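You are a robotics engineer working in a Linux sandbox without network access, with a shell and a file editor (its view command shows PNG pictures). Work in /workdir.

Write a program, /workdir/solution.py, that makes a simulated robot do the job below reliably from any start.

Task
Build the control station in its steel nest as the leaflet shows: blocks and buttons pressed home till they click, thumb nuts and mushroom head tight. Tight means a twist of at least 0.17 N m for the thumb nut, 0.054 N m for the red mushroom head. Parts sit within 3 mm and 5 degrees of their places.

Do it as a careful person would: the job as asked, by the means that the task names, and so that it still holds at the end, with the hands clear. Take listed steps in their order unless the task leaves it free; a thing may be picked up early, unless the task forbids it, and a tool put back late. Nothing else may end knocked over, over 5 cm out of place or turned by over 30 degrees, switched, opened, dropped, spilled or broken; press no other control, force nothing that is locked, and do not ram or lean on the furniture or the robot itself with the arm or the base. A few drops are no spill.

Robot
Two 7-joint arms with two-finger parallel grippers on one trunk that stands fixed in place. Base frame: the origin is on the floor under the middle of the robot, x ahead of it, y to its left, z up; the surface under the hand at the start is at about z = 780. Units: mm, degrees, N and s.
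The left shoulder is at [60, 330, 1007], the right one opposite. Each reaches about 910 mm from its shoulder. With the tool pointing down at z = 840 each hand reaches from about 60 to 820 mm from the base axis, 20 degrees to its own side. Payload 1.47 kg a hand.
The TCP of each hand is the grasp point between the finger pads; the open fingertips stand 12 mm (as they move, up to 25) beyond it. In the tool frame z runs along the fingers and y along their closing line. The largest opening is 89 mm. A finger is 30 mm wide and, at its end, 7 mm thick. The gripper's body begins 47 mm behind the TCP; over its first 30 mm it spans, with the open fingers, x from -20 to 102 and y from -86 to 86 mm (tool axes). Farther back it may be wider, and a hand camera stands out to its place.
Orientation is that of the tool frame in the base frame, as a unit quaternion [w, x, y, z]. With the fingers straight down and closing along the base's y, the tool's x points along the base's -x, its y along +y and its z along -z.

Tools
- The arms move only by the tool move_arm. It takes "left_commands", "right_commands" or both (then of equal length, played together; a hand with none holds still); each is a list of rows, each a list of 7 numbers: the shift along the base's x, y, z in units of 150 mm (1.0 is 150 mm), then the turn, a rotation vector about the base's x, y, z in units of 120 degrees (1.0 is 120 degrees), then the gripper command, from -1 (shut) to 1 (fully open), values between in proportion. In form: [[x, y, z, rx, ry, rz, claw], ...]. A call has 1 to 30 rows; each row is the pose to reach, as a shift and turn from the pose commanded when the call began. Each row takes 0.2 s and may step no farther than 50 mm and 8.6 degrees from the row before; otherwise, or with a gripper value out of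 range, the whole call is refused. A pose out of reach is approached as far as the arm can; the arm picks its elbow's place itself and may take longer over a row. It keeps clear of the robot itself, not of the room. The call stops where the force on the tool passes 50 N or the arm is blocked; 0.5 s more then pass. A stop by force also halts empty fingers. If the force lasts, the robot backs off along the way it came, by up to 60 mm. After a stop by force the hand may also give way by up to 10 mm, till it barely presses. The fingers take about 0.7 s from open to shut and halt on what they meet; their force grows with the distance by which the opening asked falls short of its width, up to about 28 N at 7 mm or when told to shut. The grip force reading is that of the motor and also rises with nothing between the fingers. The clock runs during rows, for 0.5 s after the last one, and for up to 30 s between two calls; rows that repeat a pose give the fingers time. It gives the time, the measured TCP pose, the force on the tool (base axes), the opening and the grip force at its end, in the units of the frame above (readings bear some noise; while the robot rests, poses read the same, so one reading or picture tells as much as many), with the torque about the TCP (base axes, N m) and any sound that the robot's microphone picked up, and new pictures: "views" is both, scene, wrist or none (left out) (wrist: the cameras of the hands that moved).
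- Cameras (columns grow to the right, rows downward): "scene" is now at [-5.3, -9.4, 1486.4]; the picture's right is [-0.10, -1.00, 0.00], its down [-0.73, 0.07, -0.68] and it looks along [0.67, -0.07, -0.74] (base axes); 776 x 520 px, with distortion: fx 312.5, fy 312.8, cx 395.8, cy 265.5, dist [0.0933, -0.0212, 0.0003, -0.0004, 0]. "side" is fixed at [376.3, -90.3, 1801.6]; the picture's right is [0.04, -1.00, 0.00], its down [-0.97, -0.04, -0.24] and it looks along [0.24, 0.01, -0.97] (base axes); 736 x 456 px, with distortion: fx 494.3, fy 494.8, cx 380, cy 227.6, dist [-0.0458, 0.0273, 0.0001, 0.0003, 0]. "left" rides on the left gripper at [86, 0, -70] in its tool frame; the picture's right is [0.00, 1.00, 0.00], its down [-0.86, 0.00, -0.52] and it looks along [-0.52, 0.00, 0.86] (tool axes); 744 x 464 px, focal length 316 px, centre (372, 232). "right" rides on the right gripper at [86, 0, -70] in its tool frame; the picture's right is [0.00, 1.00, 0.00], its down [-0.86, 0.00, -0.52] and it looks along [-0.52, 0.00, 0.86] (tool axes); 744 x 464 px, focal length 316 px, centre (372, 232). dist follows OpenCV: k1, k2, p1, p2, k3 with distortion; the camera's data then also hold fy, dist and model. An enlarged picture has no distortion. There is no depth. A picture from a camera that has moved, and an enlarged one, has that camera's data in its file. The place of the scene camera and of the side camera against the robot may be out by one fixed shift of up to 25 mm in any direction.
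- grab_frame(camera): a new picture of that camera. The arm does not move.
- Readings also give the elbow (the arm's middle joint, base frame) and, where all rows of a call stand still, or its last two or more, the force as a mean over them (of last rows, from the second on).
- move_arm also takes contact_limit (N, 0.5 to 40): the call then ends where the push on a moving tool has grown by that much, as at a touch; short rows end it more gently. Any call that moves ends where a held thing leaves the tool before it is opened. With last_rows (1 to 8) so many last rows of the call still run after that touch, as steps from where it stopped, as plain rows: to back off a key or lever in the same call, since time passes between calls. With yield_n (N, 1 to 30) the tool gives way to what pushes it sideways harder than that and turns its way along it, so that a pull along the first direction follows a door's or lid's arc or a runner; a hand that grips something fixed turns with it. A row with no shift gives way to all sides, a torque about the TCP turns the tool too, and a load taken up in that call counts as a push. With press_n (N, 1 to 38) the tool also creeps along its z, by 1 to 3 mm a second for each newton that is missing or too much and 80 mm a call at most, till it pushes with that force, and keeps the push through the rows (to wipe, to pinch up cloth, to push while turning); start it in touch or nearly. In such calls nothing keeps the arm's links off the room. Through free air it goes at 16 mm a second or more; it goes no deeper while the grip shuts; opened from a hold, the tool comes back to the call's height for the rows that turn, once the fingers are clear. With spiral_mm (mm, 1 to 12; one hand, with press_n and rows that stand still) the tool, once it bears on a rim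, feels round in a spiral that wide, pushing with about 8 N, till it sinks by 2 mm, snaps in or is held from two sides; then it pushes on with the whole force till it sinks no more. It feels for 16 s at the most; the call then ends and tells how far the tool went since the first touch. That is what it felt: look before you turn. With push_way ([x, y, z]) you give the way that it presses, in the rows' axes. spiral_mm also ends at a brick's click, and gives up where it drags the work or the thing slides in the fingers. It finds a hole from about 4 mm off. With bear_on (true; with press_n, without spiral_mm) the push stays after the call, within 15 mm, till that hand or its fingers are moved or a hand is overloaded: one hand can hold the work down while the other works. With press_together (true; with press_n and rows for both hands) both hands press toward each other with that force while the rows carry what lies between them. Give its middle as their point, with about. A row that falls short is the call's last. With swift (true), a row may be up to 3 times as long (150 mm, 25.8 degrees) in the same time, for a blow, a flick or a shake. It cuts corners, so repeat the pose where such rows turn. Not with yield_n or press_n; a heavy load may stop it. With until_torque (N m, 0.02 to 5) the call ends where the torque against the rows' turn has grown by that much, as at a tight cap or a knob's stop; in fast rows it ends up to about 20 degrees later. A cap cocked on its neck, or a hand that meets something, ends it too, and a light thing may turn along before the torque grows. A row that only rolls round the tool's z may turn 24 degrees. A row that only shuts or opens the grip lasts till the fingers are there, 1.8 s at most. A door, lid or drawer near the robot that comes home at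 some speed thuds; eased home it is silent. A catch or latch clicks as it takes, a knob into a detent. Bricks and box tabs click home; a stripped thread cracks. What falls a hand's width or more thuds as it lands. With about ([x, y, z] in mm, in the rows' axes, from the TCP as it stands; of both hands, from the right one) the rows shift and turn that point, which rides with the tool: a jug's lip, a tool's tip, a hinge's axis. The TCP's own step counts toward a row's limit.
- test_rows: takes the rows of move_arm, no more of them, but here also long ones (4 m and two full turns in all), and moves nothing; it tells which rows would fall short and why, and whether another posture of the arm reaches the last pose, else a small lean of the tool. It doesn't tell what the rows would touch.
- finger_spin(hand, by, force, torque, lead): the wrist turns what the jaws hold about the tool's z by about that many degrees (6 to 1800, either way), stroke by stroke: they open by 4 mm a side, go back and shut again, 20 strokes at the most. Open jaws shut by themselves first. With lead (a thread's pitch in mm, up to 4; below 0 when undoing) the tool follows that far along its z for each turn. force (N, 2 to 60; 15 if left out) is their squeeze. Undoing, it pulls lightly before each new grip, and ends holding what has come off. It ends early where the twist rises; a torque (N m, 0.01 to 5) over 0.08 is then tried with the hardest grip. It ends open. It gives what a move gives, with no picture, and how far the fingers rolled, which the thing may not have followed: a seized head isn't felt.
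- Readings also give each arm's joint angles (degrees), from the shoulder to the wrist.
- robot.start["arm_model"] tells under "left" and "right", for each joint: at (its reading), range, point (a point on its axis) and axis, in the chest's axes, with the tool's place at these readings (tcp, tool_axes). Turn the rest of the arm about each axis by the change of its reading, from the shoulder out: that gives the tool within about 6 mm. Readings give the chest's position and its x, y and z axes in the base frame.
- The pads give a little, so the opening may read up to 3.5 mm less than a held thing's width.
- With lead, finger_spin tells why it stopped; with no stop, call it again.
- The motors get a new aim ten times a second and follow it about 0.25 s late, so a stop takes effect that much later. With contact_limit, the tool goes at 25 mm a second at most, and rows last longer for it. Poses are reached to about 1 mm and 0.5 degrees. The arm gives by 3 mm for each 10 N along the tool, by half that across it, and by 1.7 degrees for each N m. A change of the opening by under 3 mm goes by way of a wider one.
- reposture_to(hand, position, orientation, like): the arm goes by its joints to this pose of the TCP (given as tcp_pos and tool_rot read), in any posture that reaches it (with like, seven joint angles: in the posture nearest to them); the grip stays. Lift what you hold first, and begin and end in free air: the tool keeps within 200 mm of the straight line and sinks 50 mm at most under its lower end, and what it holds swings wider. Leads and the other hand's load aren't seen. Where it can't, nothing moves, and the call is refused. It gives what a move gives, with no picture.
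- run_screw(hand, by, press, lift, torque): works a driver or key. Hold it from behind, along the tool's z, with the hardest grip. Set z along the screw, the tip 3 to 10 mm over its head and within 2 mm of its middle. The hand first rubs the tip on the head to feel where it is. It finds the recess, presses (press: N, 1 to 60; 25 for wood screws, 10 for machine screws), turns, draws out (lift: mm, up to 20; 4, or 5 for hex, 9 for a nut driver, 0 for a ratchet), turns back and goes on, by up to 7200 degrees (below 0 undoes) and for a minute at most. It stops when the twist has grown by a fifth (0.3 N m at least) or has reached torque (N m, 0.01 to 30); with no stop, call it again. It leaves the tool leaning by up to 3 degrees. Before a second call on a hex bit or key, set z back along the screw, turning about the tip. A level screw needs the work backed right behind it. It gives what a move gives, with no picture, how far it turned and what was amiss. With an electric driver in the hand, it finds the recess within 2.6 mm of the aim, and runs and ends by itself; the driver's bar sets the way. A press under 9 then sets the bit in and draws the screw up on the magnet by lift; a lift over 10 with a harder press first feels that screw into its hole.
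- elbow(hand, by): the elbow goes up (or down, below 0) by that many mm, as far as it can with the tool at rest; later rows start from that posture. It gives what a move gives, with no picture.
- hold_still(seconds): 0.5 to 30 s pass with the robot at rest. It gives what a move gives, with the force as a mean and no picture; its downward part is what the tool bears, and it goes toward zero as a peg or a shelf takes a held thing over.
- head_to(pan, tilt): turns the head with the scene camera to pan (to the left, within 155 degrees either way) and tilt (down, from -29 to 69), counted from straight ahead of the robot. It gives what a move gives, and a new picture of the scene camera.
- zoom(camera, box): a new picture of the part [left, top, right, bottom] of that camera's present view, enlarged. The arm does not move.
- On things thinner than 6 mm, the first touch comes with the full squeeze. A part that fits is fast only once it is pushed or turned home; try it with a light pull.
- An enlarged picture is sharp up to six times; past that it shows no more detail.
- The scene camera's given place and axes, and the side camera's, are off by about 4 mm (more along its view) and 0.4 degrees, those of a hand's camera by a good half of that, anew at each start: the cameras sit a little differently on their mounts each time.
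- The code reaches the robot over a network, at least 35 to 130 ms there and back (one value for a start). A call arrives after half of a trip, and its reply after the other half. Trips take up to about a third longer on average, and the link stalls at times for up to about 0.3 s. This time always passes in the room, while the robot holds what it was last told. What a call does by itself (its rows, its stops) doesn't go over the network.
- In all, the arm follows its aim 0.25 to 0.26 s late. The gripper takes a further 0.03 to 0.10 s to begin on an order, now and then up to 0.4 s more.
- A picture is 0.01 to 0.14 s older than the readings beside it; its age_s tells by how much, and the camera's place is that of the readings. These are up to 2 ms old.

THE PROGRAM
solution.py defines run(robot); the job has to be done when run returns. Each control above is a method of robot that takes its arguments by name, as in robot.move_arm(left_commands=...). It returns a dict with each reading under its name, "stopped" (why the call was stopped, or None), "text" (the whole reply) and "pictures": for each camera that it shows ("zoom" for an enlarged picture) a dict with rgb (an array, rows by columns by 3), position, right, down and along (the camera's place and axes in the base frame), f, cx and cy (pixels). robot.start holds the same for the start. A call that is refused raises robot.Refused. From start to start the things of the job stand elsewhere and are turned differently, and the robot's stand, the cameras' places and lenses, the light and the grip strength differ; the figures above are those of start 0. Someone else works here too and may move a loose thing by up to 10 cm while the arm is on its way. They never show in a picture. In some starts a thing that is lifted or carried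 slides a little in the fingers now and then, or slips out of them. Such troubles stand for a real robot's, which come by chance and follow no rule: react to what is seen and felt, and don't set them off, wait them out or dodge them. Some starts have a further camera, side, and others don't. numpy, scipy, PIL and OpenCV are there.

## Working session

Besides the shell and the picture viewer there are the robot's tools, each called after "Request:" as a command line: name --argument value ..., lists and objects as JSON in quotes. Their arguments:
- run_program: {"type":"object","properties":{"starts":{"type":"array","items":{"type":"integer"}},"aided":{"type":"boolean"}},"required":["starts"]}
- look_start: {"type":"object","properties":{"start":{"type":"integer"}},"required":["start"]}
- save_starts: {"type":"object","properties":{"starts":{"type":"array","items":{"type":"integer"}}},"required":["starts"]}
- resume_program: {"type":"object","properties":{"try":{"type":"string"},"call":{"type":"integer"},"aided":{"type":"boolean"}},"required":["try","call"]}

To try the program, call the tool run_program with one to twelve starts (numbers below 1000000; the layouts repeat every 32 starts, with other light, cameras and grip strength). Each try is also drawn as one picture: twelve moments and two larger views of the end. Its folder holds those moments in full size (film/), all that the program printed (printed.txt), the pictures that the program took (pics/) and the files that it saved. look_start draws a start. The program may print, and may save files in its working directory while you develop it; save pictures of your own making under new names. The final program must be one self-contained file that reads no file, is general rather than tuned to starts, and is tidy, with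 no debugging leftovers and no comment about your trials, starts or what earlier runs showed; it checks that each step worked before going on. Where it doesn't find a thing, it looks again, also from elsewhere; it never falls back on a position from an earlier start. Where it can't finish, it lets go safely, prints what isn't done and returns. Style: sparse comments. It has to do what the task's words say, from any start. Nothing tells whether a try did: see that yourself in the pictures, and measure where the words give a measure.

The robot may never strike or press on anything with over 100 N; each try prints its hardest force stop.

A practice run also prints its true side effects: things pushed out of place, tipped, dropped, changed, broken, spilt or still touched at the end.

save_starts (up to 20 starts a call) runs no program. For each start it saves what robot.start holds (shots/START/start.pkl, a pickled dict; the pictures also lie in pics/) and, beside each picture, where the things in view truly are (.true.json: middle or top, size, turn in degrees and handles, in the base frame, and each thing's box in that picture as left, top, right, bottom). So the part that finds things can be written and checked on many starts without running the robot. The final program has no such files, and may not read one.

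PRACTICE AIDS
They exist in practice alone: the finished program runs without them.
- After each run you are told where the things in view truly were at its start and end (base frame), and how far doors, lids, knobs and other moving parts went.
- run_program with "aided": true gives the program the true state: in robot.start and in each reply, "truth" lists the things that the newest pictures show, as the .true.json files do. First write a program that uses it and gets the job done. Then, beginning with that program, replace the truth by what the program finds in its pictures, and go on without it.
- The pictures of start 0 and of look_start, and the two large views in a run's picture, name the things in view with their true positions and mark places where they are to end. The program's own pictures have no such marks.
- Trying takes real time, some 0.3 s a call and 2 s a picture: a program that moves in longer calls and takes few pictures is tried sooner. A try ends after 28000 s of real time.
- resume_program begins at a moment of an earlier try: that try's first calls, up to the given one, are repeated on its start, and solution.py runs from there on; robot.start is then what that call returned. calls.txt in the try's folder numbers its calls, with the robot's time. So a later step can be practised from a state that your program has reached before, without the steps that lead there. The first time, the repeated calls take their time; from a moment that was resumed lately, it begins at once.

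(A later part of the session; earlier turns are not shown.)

```bash
cd /workdir; cat dev/g_task.py
```

```text
# ---------------------------------------------------------------- the job

class Step:
    """A part's seat on its base; it meets the base at entry over that seat, and a thread begins at thread."""

    def __init__(self, shape, base, offset, entry, hover=42, push=8, click=False, thread=0, pitch=0, torque=0, claw=0):
        self.shape, self.base, self.offset, self.entry, self.hover = shape, base, offset, entry, hover
        self.push, self.click, self.thread, self.pitch, self.torque = push, click, thread, pitch, torque
        self.claw, self.part, self.progress, self.done = claw, None, 0, False

    def seat(self, bench):
        return bench.placed(self.base).pose @ self.offset


def leaflet():
    return [Step(BOX, NEST, Pose([0, 0, 10]), 8),
            *[Step(BLOCKS[colour], BOX, Pose([x, 0, 4]), 7, push=15, click=True) for colour, x in PLACES.items()],
            *[Step(GLAND, BOX, upright([104.5 * end, 0, 10], 90 - 90 * end), 20, push=6) for end in (1, -1)],
            Step(COVER, BOX, Pose([0, 0, 30]), 17, hover=48),
            *[Step(NUT, COVER, Pose([x, 0, 22]), 14, push=3, thread=6, pitch=1, torque=0.18) for x in STUDS],
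            *[Step(BUTTONS[colour], COVER, Pose([x, 0, 12]), 10, push=14, click=True) for colour, x in PLACES.items()],
            # Only just gripped: a firm hand on the head would work the actuator out of its catch.
            Step(MUSHROOM, BUTTONS[RED], Pose([0, 0, 28]), 13, push=1.5, thread=7.5, pitch=1.25, torque=0.1, claw=39)]


SURVEY_BOX = 140, 0, 604, 289
STATIONS = [((560, 480, 320), -90, 0), ((560, 300, 320), -90, 0), ((530, 130, 320), -90, 0), ((470, 130, 260), 15, -20),
            ((530, 150, 320), 90, 0), ((560, 350, 320), 90, 0), ((480, 380, 260), 45, -20)]
FAR_STATIONS = [((480, 380, 300), 40, -48), ((480, 130, 300), 10, -48)]
FEEL_AROUND = np.vstack([radius * rim(1, 0.5)[start::step, :2] for radius, start, step in ((0.8, 0, 3), (1.6, 1, 2), (2.4, 0, 1))])
TORQUE_NOISE, COLLAR_TOP = 0.09, 24


class Scout:
    """Moves the hands about, and keeps the map of the bench up to date."""

    def __init__(self, robot):
        self.bench, self.leads, self.sounds = Bench(), [], []
        self.arms = [Arm(robot, name, self.sounds) for name in ("left", "right")]

    def park(self, arm):
        if not arm.pose.near(arm.rest, 10, 10):
            arm.move(*route(arm, Room(self.bench), arm.rest))
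            if arm.elbow_aside > 60:
                arm.take_posture(arm.rest)

    def go(self, arm, goal):
        for other in self.arms:
            if other is not arm:
                self.park(other)
        room = Room(self.bench)
        arm.move(*route(arm, room, room.lifted(arm, goal)))
        if arm.elbow_aside > 150:
            arm.lift_elbow()

    def stereo_views(self, arm, pose):
        arm.claw, views = FULL_OPENING, []
        for side in (-1, 1):
            self.go(arm, pose.shifted(side * pose.R @ CAMERA.R @ [26, 14, 0]))
            views.append(arm.view(SURVEY_BOX))
        return views

    def tour(self, shift=(0, 0, 0)):
        """Pairs of views down on the bench, and across it."""
        views, far_views = [], []
        for arm in self.arms:
            for stations, taken in ((STATIONS, views), (FAR_STATIONS, far_views)):
                for (x, y, z), yaw, lean in stations:
                    place = vec(x, y * arm.side, self.bench.height + z) + shift
                    taken += self.stereo_views(arm, tool_pose(place, yaw * arm.side, lean))
        return views, far_views

    def finger_close_up(self, arm):
        for yaw in (-50, 50, -90):
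            self.go(arm, tool_pose([430, 250 * arm.side, self.bench.height + 150], yaw * arm.side))
            view = arm.look(arm.pose(vec(*product((-15, 15), (-59, 59), (-22, 14)))), margin=18)
            view.fingers = Thing(finger_shape(FULL_OPENING), view.tool)
            if calibrate_on_fingers(view) > 0.75:
                return view
        raise Trouble("the hand camera does not show its fingers clearly")

    def get_ready(self):
        bench = self.bench
        for arm in self.arms:
            arm.grip(FULL_OPENING)
            arm.take_posture(arm.rest)
        close_ups = [self.finger_close_up(arm) for arm in self.arms]
        views, far_views = self.tour()
        for arm in self.arms:
            balance(arm.lens, [view for view in views if view.lens is arm.lens])
        bench.search(views, WORK_AREA)
        for rough, reaches in ((True, (6, 4, 3, 2, 1.5)), (False, (2, 1.5, 1))):
            level = [bench.laid(thing) for thing in bench.things
                     if thing.shape not in TRAYS and (rough or thing.level)]
            bench.height += calibrate(close_ups, views, level, reaches)
            bench.review(views)
        self.take_stock(views, far_views)

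    def take_stock(self, views, far_views):
        self.bench.search(views, WORK_AREA)
        self.bench.map_out(views, far_views)
        self.leads = self.bench.lumps()[-5:]

    def look_around(self, point):
        arm = min(self.arms, key=lambda arm: np.linalg.norm(point - arm.shoulder))
        out = (point - arm.shoulder) * [1, 1, 0]
        place = arm.shoulder + unit(out) * np.clip(np.linalg.norm(out) - 30, 350, 580)
        place[0], place[2] = max(place[0], 340), self.bench.height + 250
        return [view for turn in (-60, 60) for view in self.stereo_views(arm, tool_pose(place, bearing(out) + turn))]

    def lose(self, part):
        for group in (self.bench.loose, self.bench.built):
            if part in group:
                group.remove(part)
        self.leads.append(part.middle)

    def find(self, shape):
        """Follows up the leads on all that is missing, and if need be tours the bench again from other places."""
        bench = self.bench
        for shift in ((-40, 0, -30), (20, 0, 30), None):
            while self.leads and bench.missing():
                point = self.leads.pop()
                views = self.look_around(point)
                bench.review(views)
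                for fallen in (False, True):
                    if bench.missing():
                        bench.search(views, (point[:2] - 170, point[:2] + 170), fallen)
            self.leads.clear()
            if any(thing.shape is shape for thing in bench.loose + bench.fixed):
                return
            if shift:
                views, far_views = self.tour(shift)
                bench.review(views)
                self.take_stock(views, far_views)
                self.leads += [thing.middle for thing in bench.built[:1]]
        raise Trouble(f"the {shape.name} was not found")


class Handler(Scout):
    """Picks parts up and puts them down."""

    def confirm(self, arm, part):
        """Refits the part in a close picture."""
        view, others = arm.look(part.cloud, margin=25), self.bench.around(part)
        found = self.bench.refined(part, [view] + part.views[:4] * (not part.level), others)
        if judge(found, [view], others)[0] < CERTAIN:
            found = best([self.bench.refined(part, [view], others), self.bench.best_turned(part, [view])])
        if found.score < SURE:
            self.bench.refuted.append(part)
            self.lose(part)
            raise Trouble("it is not where it was")
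        part.adopt(found)

    def sight_load(self, arm, view):
        """Updates where the part sits in the fingers; True if the picture shows it clearly."""
        shape, pose, axes = arm.held.shape, view.tool @ arm.held.pose, about_z(tool_yaw(view.tool))
        found = fit(Thing(shape, pose), [view], (1.5, 0.5, 0.05, 0.05, 0.05, 1), (), (2.5, 1.5, 1, 0.7), axes)
        if not found.pose.near(pose, 0.5, 1) or not 0 < arm.held.edge_score < found.edge_score + 0.1:
            starts = [nudged(pose, np.r_[0, 0, -drop, turn * axes[:, 1]], view.tool([0, 0, 15]))
                      for drop, turn in product((0, 4), (0, -10, 10))]
            free = [fit(Thing(shape, start), [view], (3, 0.5, 3, 2, 8, 1), (), axes=axes) for start in starts]
            found = plainer(found, max(free, key=lambda thing: thing.edge_score))
        if found.edge_score > SURE:
            arm.held.pose, arm.held.edge_score = view.tool.inverse() @ found.pose, found.edge_score
        view.loads.append(Thing(shape, view.tool @ arm.held.pose))
        return found.edge_score > SURE

    def pick(self, part, transfer, claw):
        arm, grip = transfer.arm, transfer.grip
        planned = part.pose @ transfer.pick_spin @ grip.pose
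        arm.claw = grip.opening
        self.go(arm, planned.raised(HOVER))
        self.confirm(arm, part)
        pose = part.pose @ transfer.pick_spin
        tool = pose @ grip.pose
        if not tool.near(planned, 12, 15) or effort(arm, tool) + Room(self.bench, part).crowding(tool, grip) == np.inf:
            raise Trouble("it needs another grip")
        arm.settle(tool.raised(HOVER - 10), 0.8, 2)
        if arm.feel(tool, 4) and not arm.pose.near(tool, 3, 3):
            self.lose(part)
            raise Trouble("something is in the way of the fingers")
        if not arm.pose.near(tool, 1.5, 2):
            arm.feel(tool, 4)
        arm.grip(0)
        if abs(arm.width - grip.width + 1) > 3.5:
            self.lose(part)
            raise Trouble("the fingers missed it")
        if claw:
            arm.grip(grip.opening)
            arm.grip(claw)
        x, _, z = arm.pose.inverse()(pose.p)
        self.bench.loose.remove(part)
        arm.held = Thing(part.shape, Pose([x, 0, z], grip.pose.R.T))
        if not self.sight_load(arm, arm.look(part.cloud)) or arm.feel(arm.aim.raised(22), 10):
            self.lose(self.let_go(arm))
            raise Trouble("the fingers have no good hold")

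    def let_go(self, arm, play=7):
        part, arm.held = arm.load, None
        arm.grip(arm.width + play)
        return part

    def put_down(self, arm, pose):
        self.go(arm, pose.raised(HOVER) @ arm.held.pose.inverse())
        clear = self.sight_load(arm, arm.look(arm.load.cloud))
        tool = pose @ arm.held.pose.inverse()
        arm.feel(tool.raised(-5), 3)
        early = arm.pose.p[2] - tool.p[2]
        if early > 12 and not arm.tried[arm.held]:
            arm.tried[arm.held] += 1
            self.bench.bare[np.linalg.norm(self.bench.bare[:, :2] - pose.p[:2], axis=1) < 60, 2] = 0
            raise Trouble("the spot is taken")
        part = self.bench.laid(self.let_go(arm))
        self.bench.loose.append(part)
        if early > 4 or not clear:
            self.lose(part)
        arm.move(arm.aim.raised(HOVER), step=20)

    def empty_hands(self):
        for arm in self.arms:
            if arm.held and arm.claw:
                arm.grip(0)
            if arm.held and arm.width < 10:
                self.lose(self.let_go(arm))
            elif arm.held:
                room, shape, hold = Room(self.bench), arm.held.shape, arm.held.pose.inverse()
                rests = [max(shape.rests, key=lambda rest: rest[2] @ arm.load.pose.R[2])]
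                poses = (spot @ spin for spot in free_spots(room, shape, arm.pose.p, rests) for spin in spins(shape))
                fitting = (pose for pose in poses if effort(arm, pose @ hold) < 2 and room.for_arm(arm, pose @ hold) > 1)
                self.put_down(arm, next(fitting, self.bench.laid(arm.load).pose))
            elif arm.claw == 0:
                arm.grip(arm.width + 8)

    def relay(self, part, seat=None):
        """A move to a free spot: upright and in reach of the seat, or on its side if it stands on its head."""
        room, shape, overturned = Room(self.bench, part), part.shape, part.pose.tilt > 135
        source, goal = Site(room, shape, part.pose), seat and Site(room, shape, seat)
        near = (part.pose.p + seat.p) / 2 if seat and part.pose.tilt < 45 else part.pose.p
        for spot in islice(free_spots(room, shape, near, shape.rests[1:-1] if overturned else shape.rests[:1]), 60):
            stop = Site(room, shape, spot)
            if overturned or not seat or best_transfer(self.arms, stop, goal, 9):
                there = best_transfer(self.arms, source, stop, 24)
                if there:
                    return there
        return None

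    def plan(self, shape, seat):
        """The next move: a part to its seat, or to a spot from where it can get there, or a neighbour out of its way."""
        parts, moves = [thing for thing in self.bench.loose if thing.shape is shape], []
        for part in parts:
            room = Room(self.bench, part)
            direct = best_transfer(self.arms, Site(room, shape, part.pose), Site(room, shape, seat), 14)
            relay = None if direct and direct.cost < 9 else self.relay(part, seat)
            moves += [(move.cost + 5 * (move is relay), part, move, move is direct) for move in (direct, relay) if move]
        if moves:
            return min(moves, key=first)[1:]
        centres = vec(seat.p, *[part.middle for part in parts])
        for distance, other in sorted(((gap(other.cloud, centres, centres), other) for other in self.bench.loose), key=first):
            relay = distance < 60 and other not in parts and self.relay(other)
            if relay:
                return other, relay, False
        for part in parts:
            self.bench.refuted.append(part)
            self.lose(part)
        raise Trouble("no hand can get hold of it")


class Fitter(Handler):
    """Puts the parts in their places."""

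    def sight_seat(self, step, views):
        base = self.bench.placed(step.base)
        found = fit(base, views, (1.5, 1.5, 0.05, 0.05, 0.05, 0.3), self.bench.around(base), (4, 2.5, 1.5, 1, 0.7))
        return (found if found.edge_score > SURE else base).pose @ step.offset

    def feel_in(self, arm, step, seat):
        """Slides the part about under a light push till it sinks in; True if it did."""
        push = min(3, step.push)
        arm.press(push, rows=6)
        for offset in FEEL_AROUND:
            miss = arm.load.pose.p - seat.p
            if miss[2] < step.entry - 2.8:
                return True
            caught = miss[2] < step.entry - 1.5 or np.linalg.norm(arm.force[:2]) > 5
            arm.press(push, rows=3, slide=0.15 * arm.force[:2] if caught else np.clip(offset - miss[:2], -2, 2))
        return False

    def enter(self, arm, step, transfer):
        """Brings the held part over its seat and lowers it in; gives the seat as seen from close by."""
        def tool(height):
            return (seat @ transfer.goal_spin).raised(height) @ arm.held.pose.inverse()

        def sight():
            views.append(arm.look(arm.load.cloud, window))
            if not self.sight_load(arm, views[-1]):
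                raise Trouble("it sits badly in the fingers")
            return self.sight_seat(step, views)

        seat, views, aside = step.seat(self.bench), [], min(70, step.shape.radius + 12)
        window = self.bench.placed(step.base).cloud
        window = window[np.linalg.norm(window - seat.p, axis=1) < step.shape.radius + 35]
        self.go(arm, min((tool(step.hover) @ Pose([0, y, 0]) for y in (-aside, aside)), key=arm.strain))
        seat = sight()
        for _ in range(2):
            if effort(arm, tool(step.thread)) + Room(self.bench).crowding(tool(step.thread), transfer.grip) == np.inf:
                raise Trouble("it cannot be put in with this hold")
            arm.move(tool(step.hover))
            arm.move(tool(step.entry + 5), step=15)
            seat = sight()
            arm.settle(tool(step.entry + 3))
            if self.feel_in(arm, step, seat):
                return seat
            arm.move(tool(step.entry + 8), step=15)
            seat = sight()
        raise Trouble("it does not go in")

    def push_home(self, arm, step, seat, clicks):
        for push in (step.push, step.push + 10 * step.click, step.push + 18 * step.click):
            arm.press(push, rows=8)
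            down = arm.load.pose.p[2] - seat.p[2] < step.thread + 2.5
            if self.sounds.count("snap") > clicks if step.click else down:
                return
        arm.press(1)
        if not step.click or not arm.feel(arm.aim.raised(8), 5) or not down:
            arm.feel(arm.aim.raised(step.entry + 5), 10)
            if arm.stopped:
                self.lose(self.let_go(arm))
            raise Trouble("it does not go home")

    def seated(self, step, part, views, height):
        """The part as the views show it, if that is at this height over its seat."""
        seat, others = step.seat(self.bench).raised(height), self.bench.around(part)
        expected = min((seat @ spin for spin in spins(step.shape)), key=lambda pose: np.linalg.norm(pose.R - part.pose.R))
        found = fit(Thing(step.shape, expected), views, (1, 1, 0.3, 0.3, 0.3, 1), others, (2.5, 1.5, 1))
        return found if found.score > DOUBTFUL and found.pose.near(expected, 2.8, 4) else None

    def verify(self, arm, step, part, height=0):
        arm.move(arm.aim.raised(50), step=20)
        return (self.seated(step, part, [arm.look(part.cloud, margin=40)], height)
                or self.seated(step, part, self.look_around(part.middle), height))

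    def install(self, arm, step, transfer):
        clicks = self.sounds.count("snap")
        self.push_home(arm, step, self.enter(arm, step, transfer), clicks)
        part = self.let_go(arm, transfer.grip.opening - transfer.grip.width)
        step.part = self.verify(arm, step, part, step.thread) or (part if step.click else None)
        if step.part is None:
            self.lose(part)
            raise Trouble("it is not in its place")
        self.bench.built.append(step.part)
        step.progress, step.done = 0, not step.thread


class Builder(Fitter):
    """Tightens the threaded parts, and works through the leaflet."""

    def __init__(self, robot):
        super().__init__(robot)
        self.steps = leaflet()

    @property
    def popped(self):
        return self.sounds[-1:] == ["pop"]

    def prepare_stroke(self, step, choice, most=300):
        """Brings the hand that can best turn the part over it; gives the arm, grip, first tool pose and angle of a stroke."""
        room, place, strokes = Room(self.bench, step.part), step.seat(self.bench).p, []
        for arm, grip in product(self.arms, [grip for grip in choice if grip.centred and grip.cost < 4]):
            yaws = bearing(place - arm.shoulder) + 180 + np.arange(145, -146, -10)
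            tools = [upright(place, yaw) @ grip.pose for yaw in yaws]
            costs = [max(effort(arm, tool), room.crowding(tool, grip) - 6) for tool in tools]
            for free, run_of in groupby(zip(costs, yaws), key=lambda pair: pair[0] < np.inf):
                own_costs, own_yaws = zip(*run_of)
                if free and len(own_yaws) > 4:
                    cost = 60 / len(own_yaws) + np.mean(own_costs) + grip.cost + arm.tried[step]
                    strokes.append((cost + arm.pose.near(arm.rest, 10, 10), arm, grip, own_yaws[0], own_yaws[-1]))
        if not strokes:
            raise Trouble("no hand can turn it")
        _, arm, grip, start, end = min(strokes, key=first)
        span = min(start - end, most, 300 if grip.pose.tilt > 179 else 240)
        # A short stroke is made with the fingers across the station, where it gives way most easily.
        across, middle = self.bench.placed(COVER).pose.yaw + 15, (start + end + span) / 2
        yaw = min(np.arange(end + span, start + 1, 5), key=lambda yaw: abs(wrap(yaw - across, 180)) + abs(yaw - middle) / 3)
        tool = upright(step.part.pose.p * [1, 1, 0] + place * UP, yaw) @ grip.pose
        arm.claw = grip.opening
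        self.go(arm, tool.raised(step.thread + 30))
        return arm, grip, tool, span

    def tighten(self, arm, step, most):
        """Turns on in small steps; True as soon as the readings leave no doubt that it is tight."""
        twists = []
        for _ in range(int(most / 2.5)):
            arm.turn(2.5, step.part.middle)
            twists.append(arm.torque[2])
            if any(np.mean(twists[-n:]) - TORQUE_NOISE / np.sqrt(n) > step.torque for n in range(1, len(twists) + 1)):
                return True
            if len(twists) > 11 and np.mean(twists[-12:]) < 0.3 * step.torque:
                break
        return False

    def check_down(self, arm, step, tight):
        """Looks whether the part is at the end of its thread."""
        down = self.verify(arm, step, step.part)
        if down:
            step.part.adopt(down)
            step.progress = max(step.progress, 0.7)
        elif any(self.verify(arm, step, step.part, height) for height in (step.thread, step.thread / 2)):
            step.progress = min(step.progress, 0.3)
        else:
            self.lose(step.part)
            step.part = None
        if not (down and tight):
            arm.tried[step] += 1
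            raise Trouble("it is not tight")

    def screw_nut(self, step):
        """Turns the nut down its thread stroke by stroke, and the last bit gently."""
        arm, grip, tool, span = self.prepare_stroke(step, GRIPS[step.shape])
        needed, about, felt, tight = 360 * step.thread / step.pitch, step.part.middle, False, False
        for count in range(int((needed + 1440) / span)):
            arm.settle(tool.raised(max(0, step.thread * (1 - step.progress) - 0.5)), 0.6, 2)
            arm.grip(0)
            if abs(arm.width - grip.width) > 4:
                break
            tight = felt and self.tighten(arm, step, min(100, span))
            if tight:
                break
            if not felt:
                if count == 0:
                    arm.press(step.push, rows=4)
                arm.turn(span, about, until_torque=0.62 * step.torque)
            stroke = (tool_yaw(tool) - tool_yaw(arm.pose) + 10) % 360 - 10
            step.progress += stroke / needed
            felt = not felt and step.progress > (0.6 if "torque" in arm.stopped else 1.25)
            arm.grip(grip.opening)
            arm.turn(-max(stroke, 1), about)
        arm.grip(grip.opening)
        self.check_down(arm, step, tight)
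        step.done = True

    def spin_head(self, step):
        """Spins the head down under the shut fingertips, which slip where a grip would lever the actuator out."""
        arm, _, tool, span = self.prepare_stroke(step, FINGERTIPS)
        heights, push = [step.thread + 1], step.push
        while len(heights) < 45 and push < 5 and not self.popped:
            arm.settle(tool.raised(heights[-1] + 2.5), 0.6, 2)
            arm.press(push)
            arm.turn(span, step.part.middle, press_n=push, push_way=[0, 0, -1])
            heights.append(arm.pose.p[2] - tool.p[2])
            arm.move(arm.aim.raised(8))
            if len(heights) > 3 and min(heights[:-2]) - min(heights[-2:]) < 0.3:
                if heights[-1] < 1.4:
                    break
                push += 0.4
            arm.turn(-span, step.part.middle)
        step.progress = 0.9 if self.popped else 1
        arm.move(arm.aim.raised(25), step=10)

    def nip_head(self, step):
        """Tightens the head in one short stroke, with a light grip that centres itself."""
        arm, grip, tool, _ = self.prepare_stroke(step, GRIPS[step.shape], 60)
        seen = self.seated(step, step.part, [arm.look(step.part.cloud, margin=40)], 0) or step.part
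        tool, about = tool.shifted((seen.middle - step.part.middle) * [1, 1, 0]), seen.middle
        step.part.adopt(seen)
        arm.settle(tool.raised(1), 1)
        arm.grip(grip.width + 5)
        arm.settle(tool.raised(1))
        arm.ease_shut(grip.width - 3.8 - min(arm.tried[step], 6) / 2, rows=20)
        if step.progress > 1:
            arm.turn(-15, about, step=8)
            arm.ease_shut(arm.claw, rows=4)
        arm.turn(48, about, step=8, until_torque=step.torque)
        tight = "torque" in arm.stopped
        # The stop backs the wrist off a little, so that twist is made up again.
        arm.ease_shut(arm.claw, rows=4)
        arm.turn(16, about)
        arm.grip(grip.opening)
        step.progress = 1 + (tight and self.popped)
        if self.popped:
            arm.move(arm.aim.raised(40), step=20)
            raise Trouble("the actuator has come out of its catch")
        self.check_down(arm, step, tight)
        step.done = not self.popped

    def collar_reaches(self, step):
        """Ways for a hand on its side to the actuator's collar, the best first."""
        collar = (step.seat(self.bench) @ step.offset.inverse())([0, 0, COLLAR_TOP + 2])
        if step.part:
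            collar[:2] = step.part.pose.p[:2]
        room = Room(self.bench, self.bench.placed(step.base), step.part)
        across, reaches = self.bench.placed(COVER).pose.yaw + 90, []
        for arm, back, aside, lean in product(self.arms, (0, 180), (0, -15, 15, -30, 30), (72, -72)):
            heading = across + back + aside
            inside = slanted_pose(collar, heading, lean).shifted(-8 * about_z(heading)[:, 0])
            outside = inside.shifted(-35 * about_z(heading)[:, 0])
            way = [outside.at_height(arm.rest.p[2]), outside.raised(100), outside.raised(50), outside, inside]
            gap_left = min(room.for_hand(pose, FULL_OPENING, FULL_OPENING) for pose in way)
            stretch, twist, bend = arm.posture(inside)
            cost = arm.strain(inside) + abs(aside) / 30 + abs(twist) / 60 + abs(bend - 75) / 40 + abs(stretch - 440) / 100
            if gap_left > LEAST_GAP and 260 < stretch < 580 and cost < np.inf:
                reaches.append((cost + 12 / gap_left + 3 * arm.tried[back, aside, lean], arm, way, (back, aside, lean)))
        return sorted(reaches, key=first)

    def press_collar(self, step):
        """Clicks the actuator home again, with one fingertip on its collar."""
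        for arm in self.arms:
            self.park(arm)
        for _, arm, (above, *_, outside, inside), choice in self.collar_reaches(step):
            arm.tried[choice] += 1
            arm.grip(FULL_OPENING)
            if attempt("turning the hand", arm.take_posture, above) and arm.reaches(outside, inside, inside.raised(-25)):
                break
        else:
            raise Trouble("no hand can reach the loose actuator")
        try:
            arm.settle(outside.raised(60), 1.5)
            if arm.feel(outside, 4) or not arm.pose.near(outside, 6, 3):
                raise Trouble("something is in the way of the hand")
            arm.settle(outside)
            arm.feel(inside, 2.5)
            touch = arm.pose.shifted(0.5 * unit(outside.p - inside.p))
            for depth in (8, 14, 18, 22, 25):
                if self.popped and arm.force[2] < 20:
                    arm.move(touch.raised(-depth), step=4)
            arm.move(touch.shifted(1.5 * unit(outside.p - inside.p)).raised(-4), step=4)
            arm.move(outside, step=8)
        finally:
            arm.move(arm.aim.at_height(above.p[2]))
            arm.take_posture(arm.rest)
        if self.popped:
            raise Trouble("the actuator did not click home again")

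    def advance(self, step):
        self.empty_hands()
        if step.shape is MUSHROOM and self.popped:
            return self.press_collar(step)
        if step.part:
            return (self.screw_nut if step.shape is NUT else self.spin_head if step.progress < 1 else self.nip_head)(step)
        self.find(step.shape)
        part, transfer, direct = self.plan(step.shape, step.seat(self.bench).raised(step.thread))
        transfer.arm.tried[transfer.grip] += 1
        self.pick(part, transfer, step.claw * direct)
        if direct:
            self.install(transfer.arm, step, transfer)
        else:
            self.put_down(transfer.arm, transfer.goal)
        transfer.arm.tried[transfer.grip] -= 1

    def build(self):
        self.get_ready()
        self.find(NEST)
        for step in self.steps:
            for _ in range(40 if step.shape is MUSHROOM else 16):
                if not step.done:
                    attempt(step.shape.name, self.advance, step)
            if not step.done:
                break

    def stand_clear(self):
        self.empty_hands()
        for arm in self.arms:
            self.park(arm)


def attempt(what, action, *arguments):
    try:
        action(*arguments)
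        return True
    except Trouble as trouble:
        print(f"{what}: {trouble}")
        return False


def run(robot):
    builder = Builder(robot)
    attempt("looking over the bench", builder.build)
    for _ in range(3):
        if attempt("standing clear", builder.stand_clear):
            break
    left = [step.shape.name for step in builder.steps if not step.done]
    print("Not done: " + ", ".join(left) if left else "The control station is built.")
```

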